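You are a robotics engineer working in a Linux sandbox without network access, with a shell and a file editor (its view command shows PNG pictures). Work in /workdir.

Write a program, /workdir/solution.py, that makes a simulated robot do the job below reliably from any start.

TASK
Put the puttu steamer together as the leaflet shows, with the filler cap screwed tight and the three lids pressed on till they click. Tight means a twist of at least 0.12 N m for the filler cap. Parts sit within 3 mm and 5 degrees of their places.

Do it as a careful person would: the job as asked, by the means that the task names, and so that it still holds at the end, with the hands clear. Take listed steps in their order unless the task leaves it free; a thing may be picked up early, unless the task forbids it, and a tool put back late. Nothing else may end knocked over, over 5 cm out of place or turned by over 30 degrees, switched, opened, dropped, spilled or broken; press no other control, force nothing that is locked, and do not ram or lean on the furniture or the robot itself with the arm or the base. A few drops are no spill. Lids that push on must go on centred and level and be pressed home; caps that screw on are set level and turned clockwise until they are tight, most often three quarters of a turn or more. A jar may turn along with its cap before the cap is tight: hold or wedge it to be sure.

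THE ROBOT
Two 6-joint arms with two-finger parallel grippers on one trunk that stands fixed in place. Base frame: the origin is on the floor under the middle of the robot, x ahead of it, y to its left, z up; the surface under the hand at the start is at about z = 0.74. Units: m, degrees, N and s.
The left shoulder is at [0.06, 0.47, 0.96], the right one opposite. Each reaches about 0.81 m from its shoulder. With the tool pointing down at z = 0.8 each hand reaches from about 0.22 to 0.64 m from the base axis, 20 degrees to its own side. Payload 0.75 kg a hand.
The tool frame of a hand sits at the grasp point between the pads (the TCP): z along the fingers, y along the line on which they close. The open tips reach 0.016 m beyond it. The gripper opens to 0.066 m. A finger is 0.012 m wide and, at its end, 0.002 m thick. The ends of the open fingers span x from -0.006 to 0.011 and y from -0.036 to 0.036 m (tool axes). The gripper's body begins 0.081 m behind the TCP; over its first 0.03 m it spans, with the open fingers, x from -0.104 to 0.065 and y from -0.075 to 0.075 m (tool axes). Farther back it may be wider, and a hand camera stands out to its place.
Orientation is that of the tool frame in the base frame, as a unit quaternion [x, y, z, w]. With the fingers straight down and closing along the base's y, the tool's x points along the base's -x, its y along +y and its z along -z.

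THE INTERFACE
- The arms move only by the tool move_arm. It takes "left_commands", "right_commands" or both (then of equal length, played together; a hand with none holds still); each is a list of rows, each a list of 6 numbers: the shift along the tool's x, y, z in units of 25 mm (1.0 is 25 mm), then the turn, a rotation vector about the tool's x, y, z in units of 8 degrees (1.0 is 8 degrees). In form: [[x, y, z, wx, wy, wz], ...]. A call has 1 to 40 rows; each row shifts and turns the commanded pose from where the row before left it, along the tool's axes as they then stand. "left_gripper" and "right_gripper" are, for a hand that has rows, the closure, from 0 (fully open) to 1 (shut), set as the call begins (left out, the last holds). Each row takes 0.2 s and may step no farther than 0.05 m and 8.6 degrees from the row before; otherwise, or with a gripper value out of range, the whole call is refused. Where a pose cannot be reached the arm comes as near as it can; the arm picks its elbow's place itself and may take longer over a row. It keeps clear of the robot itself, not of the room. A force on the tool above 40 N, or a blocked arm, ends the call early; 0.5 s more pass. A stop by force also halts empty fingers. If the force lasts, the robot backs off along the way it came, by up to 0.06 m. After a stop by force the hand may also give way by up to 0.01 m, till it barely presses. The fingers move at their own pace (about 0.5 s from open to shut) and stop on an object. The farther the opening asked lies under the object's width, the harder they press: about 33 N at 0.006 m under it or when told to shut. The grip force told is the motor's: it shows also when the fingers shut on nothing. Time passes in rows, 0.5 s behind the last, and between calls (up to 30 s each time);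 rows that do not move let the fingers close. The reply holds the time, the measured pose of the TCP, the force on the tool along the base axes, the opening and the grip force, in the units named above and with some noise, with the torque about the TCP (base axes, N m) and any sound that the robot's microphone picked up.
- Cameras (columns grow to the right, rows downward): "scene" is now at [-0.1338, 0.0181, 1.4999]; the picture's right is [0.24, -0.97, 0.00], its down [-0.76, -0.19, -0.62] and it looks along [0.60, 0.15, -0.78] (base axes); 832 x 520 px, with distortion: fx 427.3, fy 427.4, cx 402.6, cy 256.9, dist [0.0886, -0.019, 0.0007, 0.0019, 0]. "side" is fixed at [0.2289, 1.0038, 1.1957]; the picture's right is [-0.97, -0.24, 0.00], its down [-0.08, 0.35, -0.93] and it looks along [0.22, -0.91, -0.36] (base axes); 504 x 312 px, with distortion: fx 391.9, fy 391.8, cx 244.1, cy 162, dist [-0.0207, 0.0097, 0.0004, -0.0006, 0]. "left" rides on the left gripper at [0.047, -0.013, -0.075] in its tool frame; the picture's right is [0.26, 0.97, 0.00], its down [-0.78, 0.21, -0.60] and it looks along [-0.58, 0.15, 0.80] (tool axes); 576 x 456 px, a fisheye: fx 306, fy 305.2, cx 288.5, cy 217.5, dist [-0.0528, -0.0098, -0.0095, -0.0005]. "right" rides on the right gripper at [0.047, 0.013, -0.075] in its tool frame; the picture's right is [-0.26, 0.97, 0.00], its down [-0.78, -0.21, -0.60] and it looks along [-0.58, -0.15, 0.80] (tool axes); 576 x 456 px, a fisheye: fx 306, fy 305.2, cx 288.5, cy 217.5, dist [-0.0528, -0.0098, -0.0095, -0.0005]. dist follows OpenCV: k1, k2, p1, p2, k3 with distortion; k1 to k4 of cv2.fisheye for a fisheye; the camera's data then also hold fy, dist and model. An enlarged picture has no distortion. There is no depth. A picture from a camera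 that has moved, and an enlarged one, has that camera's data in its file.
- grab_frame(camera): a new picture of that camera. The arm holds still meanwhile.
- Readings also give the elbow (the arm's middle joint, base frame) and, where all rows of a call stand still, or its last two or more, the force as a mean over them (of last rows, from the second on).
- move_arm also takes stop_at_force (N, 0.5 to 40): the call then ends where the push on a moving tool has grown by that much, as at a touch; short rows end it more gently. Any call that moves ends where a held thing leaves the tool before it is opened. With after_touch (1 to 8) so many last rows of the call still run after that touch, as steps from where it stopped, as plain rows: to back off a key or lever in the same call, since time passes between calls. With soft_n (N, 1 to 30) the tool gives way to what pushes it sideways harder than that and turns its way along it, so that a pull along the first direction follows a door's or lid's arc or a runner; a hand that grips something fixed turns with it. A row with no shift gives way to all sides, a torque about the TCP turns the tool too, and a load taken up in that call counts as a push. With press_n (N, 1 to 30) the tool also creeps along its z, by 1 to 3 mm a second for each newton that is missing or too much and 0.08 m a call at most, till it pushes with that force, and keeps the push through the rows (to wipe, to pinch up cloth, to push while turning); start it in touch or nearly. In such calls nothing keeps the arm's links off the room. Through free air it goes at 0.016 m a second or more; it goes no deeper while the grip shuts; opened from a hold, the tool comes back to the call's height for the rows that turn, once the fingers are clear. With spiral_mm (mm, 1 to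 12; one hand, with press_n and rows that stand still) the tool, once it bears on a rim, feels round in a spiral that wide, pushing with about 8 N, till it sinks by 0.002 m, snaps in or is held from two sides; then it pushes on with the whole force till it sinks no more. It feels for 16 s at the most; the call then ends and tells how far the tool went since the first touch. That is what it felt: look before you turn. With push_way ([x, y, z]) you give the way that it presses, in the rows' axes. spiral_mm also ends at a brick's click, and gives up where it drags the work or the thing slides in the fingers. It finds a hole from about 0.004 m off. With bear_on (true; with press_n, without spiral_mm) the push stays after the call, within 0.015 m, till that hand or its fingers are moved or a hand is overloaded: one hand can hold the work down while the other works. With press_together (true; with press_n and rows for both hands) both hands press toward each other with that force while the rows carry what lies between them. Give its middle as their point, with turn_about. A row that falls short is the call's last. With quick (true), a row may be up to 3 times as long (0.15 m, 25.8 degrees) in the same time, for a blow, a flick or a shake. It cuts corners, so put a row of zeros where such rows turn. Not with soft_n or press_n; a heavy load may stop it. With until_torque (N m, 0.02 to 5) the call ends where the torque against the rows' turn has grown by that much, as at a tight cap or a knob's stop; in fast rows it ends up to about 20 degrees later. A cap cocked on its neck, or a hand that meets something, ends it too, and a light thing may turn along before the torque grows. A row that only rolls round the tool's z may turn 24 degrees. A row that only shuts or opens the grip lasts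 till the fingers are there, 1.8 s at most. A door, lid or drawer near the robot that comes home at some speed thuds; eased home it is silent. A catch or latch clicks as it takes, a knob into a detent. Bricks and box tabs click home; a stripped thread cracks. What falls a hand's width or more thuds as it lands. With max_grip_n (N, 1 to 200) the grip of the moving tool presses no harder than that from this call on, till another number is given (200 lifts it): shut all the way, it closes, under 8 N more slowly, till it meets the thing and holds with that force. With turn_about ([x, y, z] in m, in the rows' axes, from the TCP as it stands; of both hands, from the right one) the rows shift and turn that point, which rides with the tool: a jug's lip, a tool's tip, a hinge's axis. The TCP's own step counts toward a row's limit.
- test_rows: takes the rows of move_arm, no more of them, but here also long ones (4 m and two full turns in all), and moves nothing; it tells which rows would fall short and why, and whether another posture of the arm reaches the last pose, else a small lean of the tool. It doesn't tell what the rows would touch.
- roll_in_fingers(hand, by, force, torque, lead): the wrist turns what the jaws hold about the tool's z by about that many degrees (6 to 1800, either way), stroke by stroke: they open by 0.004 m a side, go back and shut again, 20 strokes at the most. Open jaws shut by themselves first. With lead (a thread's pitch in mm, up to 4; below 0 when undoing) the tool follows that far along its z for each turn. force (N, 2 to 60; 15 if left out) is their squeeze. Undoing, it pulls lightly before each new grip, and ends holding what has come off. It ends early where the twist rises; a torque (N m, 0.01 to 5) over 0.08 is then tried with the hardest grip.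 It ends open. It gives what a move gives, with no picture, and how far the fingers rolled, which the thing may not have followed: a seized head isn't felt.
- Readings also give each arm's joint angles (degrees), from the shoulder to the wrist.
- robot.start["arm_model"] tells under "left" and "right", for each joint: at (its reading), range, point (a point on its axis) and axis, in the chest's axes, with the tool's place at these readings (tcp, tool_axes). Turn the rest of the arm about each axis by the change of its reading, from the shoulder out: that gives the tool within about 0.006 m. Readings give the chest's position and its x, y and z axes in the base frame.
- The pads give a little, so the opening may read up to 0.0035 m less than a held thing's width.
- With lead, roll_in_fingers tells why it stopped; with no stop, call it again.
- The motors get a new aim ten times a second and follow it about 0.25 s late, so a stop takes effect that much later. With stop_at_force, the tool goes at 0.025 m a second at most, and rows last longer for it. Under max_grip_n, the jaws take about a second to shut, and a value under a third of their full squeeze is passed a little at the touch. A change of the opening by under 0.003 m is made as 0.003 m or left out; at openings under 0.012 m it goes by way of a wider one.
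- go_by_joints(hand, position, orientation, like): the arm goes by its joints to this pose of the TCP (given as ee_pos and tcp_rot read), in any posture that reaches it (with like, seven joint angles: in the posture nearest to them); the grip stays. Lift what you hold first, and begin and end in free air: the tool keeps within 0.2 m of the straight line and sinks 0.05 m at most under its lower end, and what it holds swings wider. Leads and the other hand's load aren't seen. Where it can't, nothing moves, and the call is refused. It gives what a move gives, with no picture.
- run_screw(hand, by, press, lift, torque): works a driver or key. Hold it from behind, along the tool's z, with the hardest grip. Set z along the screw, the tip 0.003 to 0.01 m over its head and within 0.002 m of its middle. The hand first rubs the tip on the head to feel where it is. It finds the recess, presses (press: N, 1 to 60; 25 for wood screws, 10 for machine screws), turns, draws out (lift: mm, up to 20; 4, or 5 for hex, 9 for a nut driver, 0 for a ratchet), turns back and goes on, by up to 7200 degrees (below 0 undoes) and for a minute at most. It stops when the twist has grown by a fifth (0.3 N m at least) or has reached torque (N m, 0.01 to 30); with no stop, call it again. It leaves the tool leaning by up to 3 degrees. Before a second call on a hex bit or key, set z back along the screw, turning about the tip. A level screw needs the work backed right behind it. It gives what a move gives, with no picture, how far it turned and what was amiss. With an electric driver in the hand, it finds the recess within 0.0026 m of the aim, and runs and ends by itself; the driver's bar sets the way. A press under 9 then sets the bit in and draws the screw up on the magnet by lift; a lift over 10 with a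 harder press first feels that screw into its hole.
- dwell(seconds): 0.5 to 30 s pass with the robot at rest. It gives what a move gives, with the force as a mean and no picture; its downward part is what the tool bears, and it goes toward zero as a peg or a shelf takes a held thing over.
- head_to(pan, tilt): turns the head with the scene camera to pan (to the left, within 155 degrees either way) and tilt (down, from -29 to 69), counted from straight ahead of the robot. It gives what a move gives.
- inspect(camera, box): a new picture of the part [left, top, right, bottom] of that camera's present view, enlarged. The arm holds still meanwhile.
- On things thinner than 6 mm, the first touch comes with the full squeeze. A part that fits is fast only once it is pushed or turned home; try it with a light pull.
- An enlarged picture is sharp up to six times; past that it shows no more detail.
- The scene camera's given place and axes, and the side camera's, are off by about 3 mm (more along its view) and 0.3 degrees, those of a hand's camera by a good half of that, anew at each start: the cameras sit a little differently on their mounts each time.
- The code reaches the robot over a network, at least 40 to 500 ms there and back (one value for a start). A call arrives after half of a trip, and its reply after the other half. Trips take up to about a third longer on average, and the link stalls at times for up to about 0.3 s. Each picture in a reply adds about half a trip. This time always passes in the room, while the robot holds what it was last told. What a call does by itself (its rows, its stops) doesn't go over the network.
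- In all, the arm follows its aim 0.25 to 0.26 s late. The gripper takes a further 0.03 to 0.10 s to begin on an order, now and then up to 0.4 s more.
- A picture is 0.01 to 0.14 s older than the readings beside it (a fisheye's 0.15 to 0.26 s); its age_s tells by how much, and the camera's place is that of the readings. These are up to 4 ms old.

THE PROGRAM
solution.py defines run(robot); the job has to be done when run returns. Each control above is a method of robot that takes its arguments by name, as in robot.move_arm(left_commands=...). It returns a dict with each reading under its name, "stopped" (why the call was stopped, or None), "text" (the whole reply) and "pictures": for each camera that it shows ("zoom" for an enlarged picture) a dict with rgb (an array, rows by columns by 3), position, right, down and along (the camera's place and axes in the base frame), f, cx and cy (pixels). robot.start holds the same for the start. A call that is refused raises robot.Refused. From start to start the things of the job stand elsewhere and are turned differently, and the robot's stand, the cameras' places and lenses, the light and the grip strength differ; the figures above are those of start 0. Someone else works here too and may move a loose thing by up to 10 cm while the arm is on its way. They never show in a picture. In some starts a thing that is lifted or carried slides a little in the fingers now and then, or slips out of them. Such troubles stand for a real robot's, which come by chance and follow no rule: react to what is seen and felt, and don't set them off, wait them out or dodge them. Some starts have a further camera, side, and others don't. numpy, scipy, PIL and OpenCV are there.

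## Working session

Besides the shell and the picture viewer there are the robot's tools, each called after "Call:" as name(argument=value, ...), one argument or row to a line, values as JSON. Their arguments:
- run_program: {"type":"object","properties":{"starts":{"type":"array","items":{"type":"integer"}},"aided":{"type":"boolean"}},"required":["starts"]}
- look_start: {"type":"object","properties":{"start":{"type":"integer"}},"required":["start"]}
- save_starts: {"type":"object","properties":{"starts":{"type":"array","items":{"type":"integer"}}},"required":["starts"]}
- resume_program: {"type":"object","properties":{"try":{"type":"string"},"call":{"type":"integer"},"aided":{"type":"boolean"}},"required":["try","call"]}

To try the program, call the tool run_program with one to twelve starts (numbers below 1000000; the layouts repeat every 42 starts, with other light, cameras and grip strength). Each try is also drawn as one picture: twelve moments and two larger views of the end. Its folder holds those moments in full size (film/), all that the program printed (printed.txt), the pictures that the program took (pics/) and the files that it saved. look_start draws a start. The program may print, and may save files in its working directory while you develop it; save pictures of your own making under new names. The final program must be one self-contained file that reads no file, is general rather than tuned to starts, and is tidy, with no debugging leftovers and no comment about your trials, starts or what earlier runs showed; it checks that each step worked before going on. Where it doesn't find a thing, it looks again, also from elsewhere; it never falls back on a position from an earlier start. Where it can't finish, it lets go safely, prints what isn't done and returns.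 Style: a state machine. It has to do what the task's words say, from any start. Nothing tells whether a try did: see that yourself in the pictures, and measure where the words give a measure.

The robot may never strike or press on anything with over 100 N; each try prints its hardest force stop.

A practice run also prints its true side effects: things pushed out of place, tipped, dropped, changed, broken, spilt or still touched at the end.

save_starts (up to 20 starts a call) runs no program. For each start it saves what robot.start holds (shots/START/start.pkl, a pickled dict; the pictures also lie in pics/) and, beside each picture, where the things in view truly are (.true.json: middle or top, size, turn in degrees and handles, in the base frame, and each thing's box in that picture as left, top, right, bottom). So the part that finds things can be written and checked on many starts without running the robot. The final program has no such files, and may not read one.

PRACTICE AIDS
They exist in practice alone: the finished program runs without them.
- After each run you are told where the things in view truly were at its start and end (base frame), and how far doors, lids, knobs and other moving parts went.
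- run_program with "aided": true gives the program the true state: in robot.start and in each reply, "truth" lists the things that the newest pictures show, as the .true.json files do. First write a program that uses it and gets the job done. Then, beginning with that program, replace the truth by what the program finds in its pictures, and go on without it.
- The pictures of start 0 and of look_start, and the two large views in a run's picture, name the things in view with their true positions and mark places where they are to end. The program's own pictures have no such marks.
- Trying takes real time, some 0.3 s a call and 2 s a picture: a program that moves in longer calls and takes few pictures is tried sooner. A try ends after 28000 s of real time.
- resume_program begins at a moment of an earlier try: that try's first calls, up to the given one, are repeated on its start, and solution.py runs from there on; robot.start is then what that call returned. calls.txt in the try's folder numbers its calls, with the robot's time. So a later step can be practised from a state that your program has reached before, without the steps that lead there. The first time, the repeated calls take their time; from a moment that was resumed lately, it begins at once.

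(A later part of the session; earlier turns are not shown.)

Call:
run_program(
  starts=[48,52,51,44,49,53,120,121,122,123,124,125],
)

```text
start 48: the program ran to its end; ended at 484 s after 283 calls; force stops 0; side effects: none; picture: runs/041_start48/film.png
truly, at the start (base frame, m): puttu pot middle [0.542, 0.228, 0.794], turned 90.0 degrees; nozzle plate middle [0.567, 0.446, 0.774], turned -75.0 degrees; sealing ring middle [0.392, 0.503, 0.755], turned 78.0 degrees; puttu tube middle [0.617, 0.068, 0.827], turned 90.0 degrees; coir sleeve middle [0.507, 0.068, 0.777], turned 90.0 degrees; stemmed sieve middle [0.617, 0.603, 0.814], turned 90.0 degrees; sealing ring middle [0.394, 0.428, 0.755], turned 90.0 degrees; puttu tube middle [0.619, -0.008, 0.827], turned 169.0 degrees; coir sleeve middle [0.507, -0.027, 0.777], turned 90.0 degrees; stemmed sieve middle [0.495, 0.613, 0.814], turned -79.0 degrees; sealing ring middle [0.375, 0.277, 0.755], turned 8.0 degrees; puttu tube middle [0.613, -0.145, 0.827], turned 110.0 degrees; coir sleeve middle [0.506, -0.181, 0.777], turned 138.0 degrees; stemmed sieve middle [0.41, 0.618, 0.814], turned -66.0 degrees; filler cap middle [0.402, 0.193, 0.759], turned 123.0 degrees; tube lid middle [0.396, 0.094, 0.765], turned 132.0 degrees
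truly, at the end (base frame, m): puttu pot middle [0.539, 0.228, 0.794], turned 88.0 degrees; nozzle plate middle [0.539, 0.227, 0.852], turned -91.0 degrees; sealing ring middle [0.514, 0.273, 0.843], turned 32.0 degrees; puttu tube middle [0.617, 0.068, 0.827], turned 90.0 degrees; coir sleeve middle [0.507, 0.068, 0.777], turned 90.0 degrees; stemmed sieve middle [0.617, 0.603, 0.814], turned 90.0 degrees; sealing ring middle [0.591, 0.225, 0.843], turned -33.0 degrees; puttu tube middle [0.619, -0.008, 0.827], turned 169.0 degrees; coir sleeve middle [0.507, -0.027, 0.777], turned 90.0 degrees; stemmed sieve middle [0.495, 0.613, 0.814], turned -79.0 degrees; sealing ring middle [0.512, 0.183, 0.843], turned -33.0 degrees; puttu tube middle [0.613, -0.145, 0.827], turned 110.0 degrees; coir sleeve middle [0.506, -0.181, 0.777], turned 138.0 degrees; stemmed sieve middle [0.41, 0.618, 0.814], turned -66.0 degrees; filler cap middle [0.539, 0.227, 0.873], turned 177.0 degrees; tube lid middle [0.396, 0.094, 0.765], turned 132.0 degrees
carry: the left arm was stopped: stopped in row 7 (left hand): the held thing left the tool; the commanded pose is now the measured one
align: dropped on purpose
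align: dropped on purpose
align: dropped on purpose
The steamer is put together.
todo [] 0 wall 973

start 52: the program ran to its end; ended at 531 s after 285 calls; force stops 0; side effects: none; picture: runs/041_start52/film.png
truly, at the start (base frame, m): puttu pot middle [0.493, 0.067, 0.794], turned 91.0 degrees; nozzle plate middle [0.515, 0.285, 0.774], turned -74.0 degrees; sealing ring middle [0.341, 0.355, 0.755], turned 91.0 degrees; puttu tube middle [0.548, -0.095, 0.827], turned 16.0 degrees; coir sleeve middle [0.46, -0.093, 0.777], turned 91.0 degrees; stemmed sieve middle [0.587, 0.439, 0.814], turned 99.0 degrees; sealing ring middle [0.342, 0.265, 0.755], turned 91.0 degrees; puttu tube middle [0.607, -0.174, 0.827], turned -176.0 degrees; coir sleeve middle [0.519, -0.197, 0.777], turned -4.0 degrees; stemmed sieve middle [0.482, 0.442, 0.814], turned 91.0 degrees; sealing ring middle [0.343, 0.175, 0.755], turned 91.0 degrees; puttu tube middle [0.552, -0.283, 0.827], turned -98.0 degrees; coir sleeve middle [0.456, -0.32, 0.777], turned 10.0 degrees; stemmed sieve middle [0.32, 0.427, 0.814], turned -130.0 degrees; filler cap middle [0.339, 0.02, 0.759], turned -56.0 degrees; tube lid middle [0.347, -0.105, 0.765], turned 148.0 degrees
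truly, at the end (base frame, m): puttu pot middle [0.472, 0.094, 0.794], turned 92.0 degrees; nozzle plate middle [0.471, 0.094, 0.852], turned -82.0 degrees; sealing ring middle [0.522, 0.1, 0.843], turned -2.0 degrees; puttu tube middle [0.548, -0.095, 0.827], turned 16.0 degrees; coir sleeve middle [0.46, -0.093, 0.777], turned 91.0 degrees; stemmed sieve middle [0.587, 0.439, 0.814], turned 99.0 degrees; sealing ring middle [0.452, 0.046, 0.843], turned -172.0 degrees; puttu tube middle [0.607, -0.174, 0.827], turned -176.0 degrees; coir sleeve middle [0.519, -0.197, 0.777], turned -4.0 degrees; stemmed sieve middle [0.482, 0.442, 0.814], turned 91.0 degrees; sealing ring middle [0.439, 0.134, 0.843], turned 76.0 degrees; puttu tube middle [0.552, -0.283, 0.827], turned -98.0 degrees; coir sleeve middle [0.456, -0.32, 0.777], turned 10.0 degrees; stemmed sieve middle [0.32, 0.427, 0.814], turned -130.0 degrees; filler cap middle [0.471, 0.094, 0.873], turned -25.0 degrees; tube lid middle [0.347, -0.105, 0.765], turned 148.0 degrees
align: dropped on purpose
align: dropped on purpose
align: dropped on purpose
check: the ring is not seen in its place
The steamer is put together.
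todo [] 0 wall 1015

start 51: the program ran to its end; ended at 565 s after 289 calls; force stops 0; side effects: none; picture: runs/041_start51/film.png
truly, at the start (base frame, m): puttu pot middle [0.493, 0.181, 0.794], turned 90.0 degrees; nozzle plate middle [0.518, 0.399, 0.774], turned -75.0 degrees; sealing ring middle [0.327, 0.502, 0.755], turned 130.0 degrees; puttu tube middle [0.568, 0.021, 0.827], turned 90.0 degrees; coir sleeve middle [0.458, 0.021, 0.777], turned 90.0 degrees; stemmed sieve middle [0.588, 0.577, 0.814], turned -142.0 degrees; sealing ring middle [0.345, 0.381, 0.755], turned 90.0 degrees; puttu tube middle [0.59, -0.073, 0.827], turned -77.0 degrees; coir sleeve middle [0.348, 0.157, 0.777], turned -175.0 degrees; stemmed sieve middle [0.489, 0.556, 0.814], turned 90.0 degrees; sealing ring middle [0.345, 0.291, 0.755], turned 90.0 degrees; puttu tube middle [0.589, -0.194, 0.827], turned 179.0 degrees; coir sleeve middle [0.433, -0.214, 0.777], turned -83.0 degrees; stemmed sieve middle [0.314, 0.587, 0.814], turned -122.0 degrees; filler cap middle [0.296, 0.093, 0.759], turned -36.0 degrees; tube lid middle [0.473, -0.091, 0.765], turned -126.0 degrees
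truly, at the end (base frame, m): puttu pot middle [0.495, 0.183, 0.794], turned 91.0 degrees; nozzle plate middle [0.494, 0.184, 0.852], turned -68.0 degrees; sealing ring middle [0.541, 0.204, 0.843], turned 113.0 degrees; puttu tube middle [0.568, 0.021, 0.827], turned 90.0 degrees; coir sleeve middle [0.458, 0.021, 0.777], turned 90.0 degrees; stemmed sieve middle [0.588, 0.577, 0.814], turned -142.0 degrees; sealing ring middle [0.486, 0.132, 0.843], turned 85.0 degrees; puttu tube middle [0.59, -0.073, 0.827], turned -77.0 degrees; coir sleeve middle [0.348, 0.157, 0.777], turned -175.0 degrees; stemmed sieve middle [0.489, 0.556, 0.814], turned 90.0 degrees; sealing ring middle [0.453, 0.215, 0.843], turned 36.0 degrees; puttu tube middle [0.589, -0.194, 0.827], turned 179.0 degrees; coir sleeve middle [0.433, -0.214, 0.777], turned -83.0 degrees; stemmed sieve middle [0.314, 0.587, 0.814], turned -122.0 degrees; filler cap middle [0.494, 0.184, 0.873], turned 133.0 degrees; tube lid middle [0.474, -0.091, 0.765], turned -126.0 degrees
align: the left arm doesn't reach there
align: dropped on purpose
check: the ring is not seen in its place
align: dropped on purpose
align: dropped on purpose
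The steamer is put together.
todo [] 0 wall 1082

start 44: the program ran to its end; ended at 541 s after 291 calls; force stops 0; side effects: none; picture: runs/041_start44/film.png
truly, at the start (base frame, m): puttu pot middle [0.492, 0.178, 0.794], turned 90.0 degrees; nozzle plate middle [0.517, 0.396, 0.774], turned -75.0 degrees; sealing ring middle [0.313, 0.452, 0.755], turned 91.0 degrees; puttu tube middle [0.567, 0.018, 0.827], turned 90.0 degrees; coir sleeve middle [0.484, -0.011, 0.777], turned -148.0 degrees; stemmed sieve middle [0.576, 0.586, 0.814], turned -129.0 degrees; sealing ring middle [0.344, 0.378, 0.755], turned 90.0 degrees; puttu tube middle [0.65, -0.084, 0.815], turned -102.0 degrees; coir sleeve middle [0.331, 0.109, 0.777], turned -61.0 degrees; stemmed sieve middle [0.319, 0.523, 0.814], turned 155.0 degrees; sealing ring middle [0.344, 0.288, 0.755], turned 90.0 degrees; puttu tube middle [0.537, -0.216, 0.827], turned 76.0 degrees; coir sleeve middle [0.452, -0.105, 0.777], turned -170.0 degrees; stemmed sieve middle [0.5, 0.574, 0.814], turned 175.0 degrees; filler cap middle [0.305, 0.188, 0.759], turned -98.0 degrees; tube lid middle [0.374, 0.002, 0.765], turned 19.0 degrees
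truly, at the end (base frame, m): puttu pot middle [0.485, 0.183, 0.794], turned 87.0 degrees; nozzle plate middle [0.485, 0.184, 0.852], turned -77.0 degrees; sealing ring middle [0.535, 0.197, 0.843], turned 32.0 degrees; puttu tube middle [0.567, 0.018, 0.827], turned 90.0 degrees; coir sleeve middle [0.484, -0.011, 0.777], turned -148.0 degrees; stemmed sieve middle [0.576, 0.586, 0.814], turned -129.0 degrees; sealing ring middle [0.47, 0.134, 0.843], turned 98.0 degrees; puttu tube middle [0.65, -0.084, 0.815], turned -102.0 degrees; coir sleeve middle [0.331, 0.109, 0.777], turned -61.0 degrees; stemmed sieve middle [0.319, 0.523, 0.814], turned 155.0 degrees; sealing ring middle [0.449, 0.223, 0.843], turned 45.0 degrees; puttu tube middle [0.537, -0.216, 0.827], turned 76.0 degrees; coir sleeve middle [0.452, -0.105, 0.777], turned -170.0 degrees; stemmed sieve middle [0.5, 0.574, 0.814], turned 175.0 degrees; filler cap middle [0.485, 0.184, 0.873], turned 0.0 degrees; tube lid middle [0.374, 0.002, 0.765], turned 19.0 degrees
align: dropped on purpose
align: dropped on purpose
check: the ring is not seen in its place
align: dropped on purpose
The steamer is put together.
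todo [] 0 wall 1110

start 49: the program ran to its end; ended at 837 s after 379 calls; force stops 0; side effects: none; picture: runs/041_start49/film.png
truly, at the start (base frame, m): puttu pot middle [0.492, 0.178, 0.794], turned 90.0 degrees; nozzle plate middle [0.517, 0.396, 0.774], turned -75.0 degrees; sealing ring middle [0.336, 0.561, 0.755], turned 159.0 degrees; puttu tube middle [0.62, 0.012, 0.827], turned -66.0 degrees; coir sleeve middle [0.457, 0.018, 0.777], turned 90.0 degrees; stemmed sieve middle [0.604, 0.539, 0.814], turned -5.0 degrees; sealing ring middle [0.313, 0.426, 0.755], turned -151.0 degrees; puttu tube middle [0.567, -0.077, 0.827], turned 90.0 degrees; coir sleeve middle [0.457, -0.077, 0.777], turned 90.0 degrees; stemmed sieve middle [0.487, 0.553, 0.814], turned 90.0 degrees; sealing ring middle [0.334, 0.254, 0.755], turned 111.0 degrees; puttu tube middle [0.588, -0.221, 0.827], turned -122.0 degrees; coir sleeve middle [0.457, -0.172, 0.777], turned 90.0 degrees; stemmed sieve middle [0.407, 0.553, 0.814], turned 90.0 degrees; filler cap middle [0.363, 0.171, 0.759], turned -143.0 degrees; tube lid middle [0.339, 0.08, 0.765], turned -108.0 degrees
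truly, at the end (base frame, m): puttu pot middle [0.484, 0.178, 0.794], turned 94.0 degrees; nozzle plate middle [0.483, 0.178, 0.852], turned -66.0 degrees; sealing ring middle [0.478, 0.128, 0.843], turned 137.0 degrees; puttu tube middle [0.62, 0.012, 0.827], turned -66.0 degrees; coir sleeve middle [0.457, 0.018, 0.777], turned 90.0 degrees; stemmed sieve middle [0.604, 0.539, 0.814], turned -5.0 degrees; sealing ring middle [0.53, 0.2, 0.843], turned -158.0 degrees; puttu tube middle [0.567, -0.077, 0.827], turned 90.0 degrees; coir sleeve middle [0.457, -0.077, 0.777], turned 90.0 degrees; stemmed sieve middle [0.487, 0.553, 0.814], turned 90.0 degrees; sealing ring middle [0.442, 0.209, 0.843], turned 68.0 degrees; puttu tube middle [0.588, -0.221, 0.827], turned -122.0 degrees; coir sleeve middle [0.457, -0.172, 0.777], turned 90.0 degrees; stemmed sieve middle [0.407, 0.553, 0.814], turned 90.0 degrees; filler cap middle [0.483, 0.178, 0.873], turned -50.0 degrees; tube lid middle [0.339, 0.08, 0.765], turned -108.0 degrees
align: dropped on purpose
check: the ring is not seen in its place
grasp: the fingers closed to 0 mm on the ring
align: dropped on purpose
check: the ring is not seen in its place
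check: the ring doesn't sit in its place
check: the ring doesn't sit in its place
check: the ring doesn't sit in its place
align: dropped on purpose
check: the ring is not seen in its place
The steamer is put together.
todo [] 0 wall 1570

start 53: the program ran to its end; ended at 574 s after 281 calls; force stops 0; side effects: none; picture: runs/041_start53/film.png
truly, at the start (base frame, m): puttu pot middle [0.492, 0.178, 0.794], turned 90.0 degrees; nozzle plate middle [0.514, 0.412, 0.774], turned 171.0 degrees; sealing ring middle [0.327, 0.429, 0.755], turned 59.0 degrees; puttu tube middle [0.567, 0.018, 0.827], turned 90.0 degrees; coir sleeve middle [0.457, 0.018, 0.777], turned 90.0 degrees; stemmed sieve middle [0.59, 0.573, 0.814], turned -58.0 degrees; sealing ring middle [0.322, 0.291, 0.755], turned -14.0 degrees; puttu tube middle [0.608, -0.064, 0.827], turned 23.0 degrees; coir sleeve middle [0.479, -0.082, 0.777], turned 86.0 degrees; stemmed sieve middle [0.472, 0.573, 0.814], turned -31.0 degrees; sealing ring middle [0.339, 0.106, 0.755], turned -91.0 degrees; puttu tube middle [0.602, -0.16, 0.827], turned -51.0 degrees; coir sleeve middle [0.436, -0.186, 0.777], turned -11.0 degrees; stemmed sieve middle [0.376, 0.587, 0.814], turned 74.0 degrees; filler cap middle [0.321, 0.208, 0.759], turned -159.0 degrees; tube lid middle [0.352, 0.018, 0.765], turned 90.0 degrees
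truly, at the end (base frame, m): puttu pot middle [0.491, 0.179, 0.794], turned 90.0 degrees; nozzle plate middle [0.493, 0.18, 0.852], turned 166.0 degrees; sealing ring middle [0.543, 0.194, 0.843], turned -6.0 degrees; puttu tube middle [0.567, 0.018, 0.827], turned 90.0 degrees; coir sleeve middle [0.457, 0.018, 0.777], turned 90.0 degrees; stemmed sieve middle [0.59, 0.573, 0.814], turned -58.0 degrees; sealing ring middle [0.48, 0.129, 0.843], turned 61.0 degrees; puttu tube middle [0.608, -0.064, 0.827], turned 23.0 degrees; coir sleeve middle [0.479, -0.082, 0.777], turned 86.0 degrees; stemmed sieve middle [0.472, 0.573, 0.814], turned -31.0 degrees; sealing ring middle [0.456, 0.216, 0.843], turned 21.0 degrees; puttu tube middle [0.602, -0.16, 0.827], turned -51.0 degrees; coir sleeve middle [0.436, -0.186, 0.777], turned -12.0 degrees; stemmed sieve middle [0.376, 0.587, 0.814], turned 74.0 degrees; filler cap middle [0.493, 0.18, 0.873], turned -40.0 degrees; tube lid middle [0.352, 0.018, 0.765], turned 90.0 degrees
align: dropped on purpose
align: dropped on purpose
check: the ring doesn't sit in its place
align: dropped on purpose
The steamer is put together.
todo [] 0 wall 1136

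start 120: the program ran to its end; ended at 1344 s after 600 calls; force stops 0; side effects: none; picture: runs/041_start120/film.png
truly, at the start (base frame, m): puttu pot middle [0.487, 0.074, 0.794], turned 92.0 degrees; nozzle plate middle [0.505, 0.293, 0.774], turned -73.0 degrees; sealing ring middle [0.347, 0.364, 0.755], turned 179.0 degrees; puttu tube middle [0.529, -0.098, 0.827], turned 94.0 degrees; coir sleeve middle [0.491, -0.184, 0.777], turned 170.0 degrees; stemmed sieve middle [0.55, 0.451, 0.814], turned 92.0 degrees; sealing ring middle [0.32, 0.452, 0.755], turned -9.0 degrees; puttu tube middle [0.607, -0.19, 0.827], turned 153.0 degrees; coir sleeve middle [0.321, -0.287, 0.777], turned 152.0 degrees; stemmed sieve middle [0.356, 0.257, 0.814], turned -51.0 degrees; sealing ring middle [0.336, 0.147, 0.755], turned -140.0 degrees; puttu tube middle [0.603, -0.293, 0.827], turned 179.0 degrees; coir sleeve middle [0.524, -0.292, 0.777], turned -161.0 degrees; stemmed sieve middle [0.39, 0.446, 0.814], turned 92.0 degrees; filler cap middle [0.331, -0.007, 0.759], turned 87.0 degrees; tube lid middle [0.449, -0.072, 0.765], turned 173.0 degrees
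truly, at the end (base frame, m): puttu pot middle [0.471, 0.087, 0.794], turned 86.0 degrees; nozzle plate middle [0.472, 0.088, 0.852], turned -91.0 degrees; sealing ring middle [0.524, 0.087, 0.843], turned 158.0 degrees; puttu tube middle [0.524, 0.087, 0.922], turned 103.0 degrees; coir sleeve middle [0.523, 0.087, 0.917], turned -171.0 degrees; stemmed sieve middle [0.448, 0.133, 0.922], turned 41.0 degrees; sealing ring middle [0.446, 0.044, 0.843], turned 4.0 degrees; puttu tube middle [0.445, 0.043, 0.922], turned -148.0 degrees; coir sleeve middle [0.446, 0.044, 0.917], turned -108.0 degrees; stemmed sieve middle [0.446, 0.044, 0.922], turned 48.0 degrees; sealing ring middle [0.447, 0.134, 0.843], turned -129.0 degrees; puttu tube middle [0.447, 0.133, 0.922], turned -113.0 degrees; coir sleeve middle [0.448, 0.132, 0.917], turned -113.0 degrees; stemmed sieve middle [0.525, 0.088, 0.922], turned -169.0 degrees; filler cap middle [0.472, 0.088, 0.873], turned -125.0 degrees; tube lid middle [0.447, 0.133, 1.003], turned -148.0 degrees
grasp: the fingers closed to 0 mm on the ring
check: the ring doesn't sit in its place
The steamer is put together.
todo [] 0 wall 2700

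start 121: the program ran to its end; ended at 1217 s after 577 calls; force stops 0; side effects: none; picture: runs/041_start121/film.png
truly, at the start (base frame, m): puttu pot middle [0.49, 0.166, 0.794], turned -95.0 degrees; nozzle plate middle [0.517, 0.396, 0.774], turned -75.0 degrees; sealing ring middle [0.344, 0.468, 0.755], turned 90.0 degrees; puttu tube middle [0.657, -0.083, 0.815], turned 119.0 degrees; coir sleeve middle [0.457, 0.018, 0.777], turned 90.0 degrees; stemmed sieve middle [0.592, 0.558, 0.814], turned 49.0 degrees; sealing ring middle [0.344, 0.378, 0.755], turned 90.0 degrees; puttu tube middle [0.567, -0.077, 0.827], turned 90.0 degrees; coir sleeve middle [0.457, -0.077, 0.777], turned 90.0 degrees; stemmed sieve middle [0.487, 0.553, 0.814], turned 90.0 degrees; sealing ring middle [0.344, 0.288, 0.755], turned 90.0 degrees; puttu tube middle [0.534, -0.231, 0.827], turned -96.0 degrees; coir sleeve middle [0.457, -0.172, 0.777], turned 90.0 degrees; stemmed sieve middle [0.379, 0.565, 0.814], turned -15.0 degrees; filler cap middle [0.312, 0.223, 0.759], turned -135.0 degrees; tube lid middle [0.315, 0.037, 0.765], turned -101.0 degrees
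truly, at the end (base frame, m): puttu pot middle [0.487, 0.168, 0.794], turned -95.0 degrees; nozzle plate middle [0.485, 0.167, 0.852], turned -77.0 degrees; sealing ring middle [0.536, 0.179, 0.843], turned 12.0 degrees; puttu tube middle [0.471, 0.118, 0.922], turned 81.0 degrees; coir sleeve middle [0.535, 0.178, 0.917], turned 91.0 degrees; stemmed sieve middle [0.452, 0.205, 0.922], turned 8.0 degrees; sealing ring middle [0.469, 0.117, 0.843], turned 56.0 degrees; puttu tube middle [0.536, 0.178, 0.922], turned 135.0 degrees; coir sleeve middle [0.471, 0.118, 0.917], turned 162.0 degrees; stemmed sieve middle [0.472, 0.117, 0.922], turned -70.0 degrees; sealing ring middle [0.45, 0.205, 0.843], turned 49.0 degrees; puttu tube middle [0.451, 0.205, 0.922], turned -44.0 degrees; coir sleeve middle [0.451, 0.204, 0.917], turned 152.0 degrees; stemmed sieve middle [0.536, 0.179, 0.922], turned 167.0 degrees; filler cap middle [0.485, 0.167, 0.873], turned -20.0 degrees; tube lid middle [0.536, 0.178, 1.003], turned 159.0 degrees
hook: the lid doesn't go on
The steamer is put together.
todo [] 0 wall 2465

start 122: the program ran to its end; ended at 1146 s after 517 calls; force stops 0; side effects: none; picture: runs/041_start122/film.png
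truly, at the start (base frame, m): puttu pot middle [0.492, 0.228, 0.794], turned 90.0 degrees; nozzle plate middle [0.517, 0.446, 0.774], turned -75.0 degrees; sealing ring middle [0.357, 0.458, 0.755], turned -121.0 degrees; puttu tube middle [0.597, 0.069, 0.827], turned 27.0 degrees; coir sleeve middle [0.327, 0.18, 0.777], turned 2.0 degrees; stemmed sieve middle [0.567, 0.603, 0.814], turned 90.0 degrees; sealing ring middle [0.32, 0.635, 0.755], turned 61.0 degrees; puttu tube middle [0.567, -0.027, 0.827], turned 90.0 degrees; coir sleeve middle [0.457, -0.027, 0.777], turned 90.0 degrees; stemmed sieve middle [0.48, 0.636, 0.814], turned 114.0 degrees; sealing ring middle [0.326, 0.318, 0.755], turned -22.0 degrees; puttu tube middle [0.572, -0.169, 0.827], turned -18.0 degrees; coir sleeve middle [0.454, -0.151, 0.777], turned -130.0 degrees; stemmed sieve middle [0.409, 0.636, 0.814], turned -55.0 degrees; filler cap middle [0.315, 0.533, 0.759], turned -128.0 degrees; tube lid middle [0.352, 0.068, 0.765], turned 90.0 degrees
truly, at the end (base frame, m): puttu pot middle [0.491, 0.227, 0.794], turned 87.0 degrees; nozzle plate middle [0.492, 0.226, 0.852], turned -75.0 degrees; sealing ring middle [0.542, 0.238, 0.843], turned -137.0 degrees; puttu tube middle [0.542, 0.239, 0.922], turned 33.0 degrees; coir sleeve middle [0.543, 0.238, 0.917], turned 147.0 degrees; stemmed sieve middle [0.455, 0.263, 0.922], turned 45.0 degrees; sealing ring middle [0.478, 0.175, 0.843], turned -34.0 degrees; puttu tube middle [0.479, 0.176, 0.922], turned 107.0 degrees; coir sleeve middle [0.48, 0.175, 0.917], turned 165.0 degrees; stemmed sieve middle [0.478, 0.176, 0.922], turned -30.0 degrees; sealing ring middle [0.455, 0.263, 0.843], turned 2.0 degrees; puttu tube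 middle [0.456, 0.263, 0.922], turned 27.0 degrees; coir sleeve middle [0.457, 0.263, 0.917], turned -95.0 degrees; stemmed sieve middle [0.541, 0.239, 0.922], turned 154.0 degrees; filler cap middle [0.492, 0.226, 0.873], turned -93.0 degrees; tube lid middle [0.542, 0.239, 1.003], turned 45.0 degrees
approach: the ring is not where it was
check: the ring doesn't sit in its place
The steamer is put together.
todo [] 0 wall 2307

start 123: the program ran to its end; ended at 1238 s after 618 calls; force stops 0; side effects: none; picture: runs/041_start123/film.png
truly, at the start (base frame, m): puttu pot middle [0.547, 0.126, 0.794], turned 91.0 degrees; nozzle plate middle [0.567, 0.345, 0.774], turned -74.0 degrees; sealing ring middle [0.396, 0.43, 0.755], turned 91.0 degrees; puttu tube middle [0.625, -0.032, 0.827], turned 91.0 degrees; coir sleeve middle [0.391, 0.149, 0.777], turned -3.0 degrees; stemmed sieve middle [0.644, 0.508, 0.814], turned -153.0 degrees; sealing ring middle [0.394, 0.323, 0.755], turned 91.0 degrees; puttu tube middle [0.628, -0.127, 0.827], turned 91.0 degrees; coir sleeve middle [0.534, -0.019, 0.777], turned -95.0 degrees; stemmed sieve middle [0.484, 0.492, 0.814], turned 40.0 degrees; sealing ring middle [0.405, 0.242, 0.755], turned 98.0 degrees; puttu tube middle [0.647, -0.206, 0.827], turned 73.0 degrees; coir sleeve middle [0.53, -0.195, 0.777], turned -25.0 degrees; stemmed sieve middle [0.371, 0.518, 0.814], turned -133.0 degrees; filler cap middle [0.398, 0.056, 0.759], turned -139.0 degrees; tube lid middle [0.394, -0.043, 0.765], turned 3.0 degrees
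truly, at the end (base frame, m): puttu pot middle [0.531, 0.181, 0.794], turned 88.0 degrees; nozzle plate middle [0.532, 0.182, 0.852], turned -92.0 degrees; sealing ring middle [0.584, 0.18, 0.843], turned 30.0 degrees; puttu tube middle [0.583, 0.181, 0.922], turned 127.0 degrees; coir sleeve middle [0.584, 0.181, 0.917], turned -64.0 degrees; sealing ring middle [0.504, 0.137, 0.843], turned 90.0 degrees; puttu tube middle [0.505, 0.138, 0.922], turned 141.0 degrees; coir sleeve middle [0.504, 0.138, 0.917], turned -46.0 degrees; stemmed sieve middle [0.504, 0.138, 0.922], turned -111.0 degrees; sealing ring middle [0.507, 0.227, 0.843], turned 111.0 degrees; puttu tube middle [0.507, 0.228, 0.922], turned 119.0 degrees; coir sleeve middle [0.507, 0.228, 0.917], turned 141.0 degrees; stemmed sieve middle [0.584, 0.18, 0.922], turned 71.0 degrees; filler cap middle [0.532, 0.182, 0.873], turned 163.0 degrees; tube lid middle [0.583, 0.181, 1.003], turned 33.0 degrees; tube lid middle [0.505, 0.138, 1.003], turned 120.0 degrees
check: the ring doesn't sit in its place
check: the ring doesn't sit in its place
check: the ring doesn't sit in its place
lower: the sleeve doesn't go down
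The steamer is put together.
todo [] 0 wall 2543

start 124: the program ran to its end; ended at 1978 s after 864 calls; force stops 0; side effects: none; picture: runs/041_start124/film.png
truly, at the start (base frame, m): puttu pot middle [0.492, 0.178, 0.794], turned 90.0 degrees; nozzle plate middle [0.517, 0.396, 0.774], turned -75.0 degrees; sealing ring middle [0.32, 0.565, 0.755], turned -157.0 degrees; puttu tube middle [0.567, 0.018, 0.827], turned 90.0 degrees; coir sleeve middle [0.457, 0.018, 0.777], turned 90.0 degrees; stemmed sieve middle [0.363, 0.458, 0.814], turned 36.0 degrees; sealing ring middle [0.344, 0.378, 0.755], turned 90.0 degrees; puttu tube middle [0.613, -0.061, 0.827], turned -109.0 degrees; coir sleeve middle [0.51, -0.074, 0.777], turned 107.0 degrees; stemmed sieve middle [0.482, 0.579, 0.814], turned 130.0 degrees; sealing ring middle [0.327, 0.296, 0.755], turned -33.0 degrees; puttu tube middle [0.601, -0.192, 0.827], turned -74.0 degrees; coir sleeve middle [0.486, -0.185, 0.777], turned -141.0 degrees; stemmed sieve middle [0.407, 0.553, 0.814], turned 90.0 degrees; filler cap middle [0.304, 0.215, 0.759], turned 147.0 degrees; tube lid middle [0.314, 0.072, 0.765], turned 172.0 degrees
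truly, at the end (base frame, m): puttu pot middle [0.486, 0.176, 0.794], turned 89.0 degrees; nozzle plate middle [0.485, 0.175, 0.852], turned -75.0 degrees; sealing ring middle [0.535, 0.188, 0.843], turned 128.0 degrees; puttu tube middle [0.536, 0.188, 0.922], turned 95.0 degrees; coir sleeve middle [0.535, 0.188, 0.917], turned 87.0 degrees; stemmed sieve middle [0.535, 0.188, 0.922], turned 130.0 degrees; sealing ring middle [0.472, 0.124, 0.843], turned 112.0 degrees; puttu tube middle [0.484, 0.0, 0.78], turned 2.0 degrees; coir sleeve middle [0.485, -0.036, 0.781], turned -178.0 degrees; stemmed sieve middle [0.482, 0.579, 0.814], turned 130.0 degrees; sealing ring middle [0.449, 0.212, 0.843], turned -49.0 degrees; puttu tube middle [0.449, 0.211, 0.922], turned -6.0 degrees; coir sleeve middle [0.45, 0.211, 0.917], turned -85.0 degrees; stemmed sieve middle [0.48, 0.017, 0.768], turned 30.0 degrees; filler cap middle [0.485, 0.175, 0.873], turned -106.0 degrees; tube lid middle [0.378, 0.458, 0.765], turned -144.0 degrees
grasp: the left arm doesn't reach there
check: the sieve is not seen in its place
choose: no way to bring a tube to its place
carry: the left arm was stopped: stopped in row 11 (left hand): the held thing left the tool; the commanded pose is now the measured one
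choose: no way to bring a tube to its place
choose: no way to bring a tube to its place
choose: no way to bring a tube to its place
choose: no way to bring a tube to its place
choose: no way to bring a tube to its place
choose: no way to bring a tube to its place
choose: no way to bring a tube to its place
choose: no way to bring a tube to its place
Not done: tube 2, sleeve 2, sieve 2, sieve 3, lid 1, lid 2, lid 3
todo [('tube', 1)] 7 wall 3720

start 125: the program ran to its end; ended at 1196 s after 572 calls; force stops 0; side effects: none; picture: runs/041_start125/film.png
truly, at the start (base frame, m): puttu pot middle [0.433, 0.167, 0.794], turned 90.0 degrees; nozzle plate middle [0.46, 0.385, 0.774], turned -75.0 degrees; sealing ring middle [0.287, 0.458, 0.755], turned 90.0 degrees; puttu tube middle [0.507, 0.007, 0.827], turned 90.0 degrees; coir sleeve middle [0.397, 0.007, 0.777], turned 90.0 degrees; stemmed sieve middle [0.522, 0.555, 0.814], turned -45.0 degrees; sealing ring middle [0.287, 0.368, 0.755], turned 90.0 degrees; puttu tube middle [0.507, -0.088, 0.827], turned 90.0 degrees; coir sleeve middle [0.397, -0.088, 0.777], turned 90.0 degrees; stemmed sieve middle [0.411, 0.566, 0.814], turned -108.0 degrees; sealing ring middle [0.286, 0.278, 0.755], turned 90.0 degrees; puttu tube middle [0.5, -0.207, 0.827], turned 163.0 degrees; coir sleeve middle [0.403, -0.23, 0.777], turned 89.0 degrees; stemmed sieve middle [0.284, 0.547, 0.814], turned 149.0 degrees; filler cap middle [0.267, 0.144, 0.759], turned 33.0 degrees; tube lid middle [0.279, 0.074, 0.765], turned -177.0 degrees
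truly, at the end (base frame, m): puttu pot middle [0.422, 0.171, 0.794], turned 91.0 degrees; nozzle plate middle [0.42, 0.17, 0.852], turned -76.0 degrees; sealing ring middle [0.472, 0.183, 0.843], turned 71.0 degrees; puttu tube middle [0.471, 0.183, 0.922], turned 95.0 degrees; coir sleeve middle [0.472, 0.184, 0.917], turned -36.0 degrees; stemmed sieve middle [0.522, 0.555, 0.814], turned -45.0 degrees; sealing ring middle [0.406, 0.12, 0.843], turned 69.0 degrees; puttu tube middle [0.609, -0.009, 0.768], turned -15.0 degrees; coir sleeve middle [0.618, 0.025, 0.769], turned 164.0 degrees; stemmed sieve middle [0.615, -0.03, 0.756], turned 174.0 degrees; sealing ring middle [0.383, 0.208, 0.843], turned 37.0 degrees; puttu tube middle [0.386, 0.207, 0.922], turned -103.0 degrees; coir sleeve middle [0.386, 0.206, 0.917], turned 134.0 degrees; stemmed sieve middle [0.471, 0.183, 0.922], turned 2.0 degrees; filler cap middle [0.42, 0.17, 0.873], turned 134.0 degrees; tube lid middle [0.301, 0.495, 0.765], turned -107.0 degrees
approach: something has been moved
lower: the left arm was stopped: stopped in row 7 (left hand): the held thing left the tool; the commanded pose is now the measured one
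check: the sieve is not seen in its place
choose: no way to bring a tube to its place
choose: no way to bring a tube to its place
choose: no way to bring a tube to its place
choose: no way to bring a tube to its place
choose: no way to bring a tube to its place
choose: no way to bring a tube to its place
choose: no way to bring a tube to its place
choose: no way to bring a tube to its place
choose: no way to bring a tube to its place
choose: no way to bring a tube to its place
Not done: tube 2, sleeve 2, sieve 2, sieve 3, lid 1, lid 2, lid 3
todo [('tube', 1)] 7 wall 2531
```

```bash
cd /workdir; ls runs | tail -20
```

```text
040_start47
040_start48
040_start49
040_start51
040_start52
040_start53
040_start54
040_start55
041_start120
041_start121
041_start122
041_start123
041_start124
041_start125
041_start44
041_start48
041_start49
041_start51
041_start52
041_start53
```

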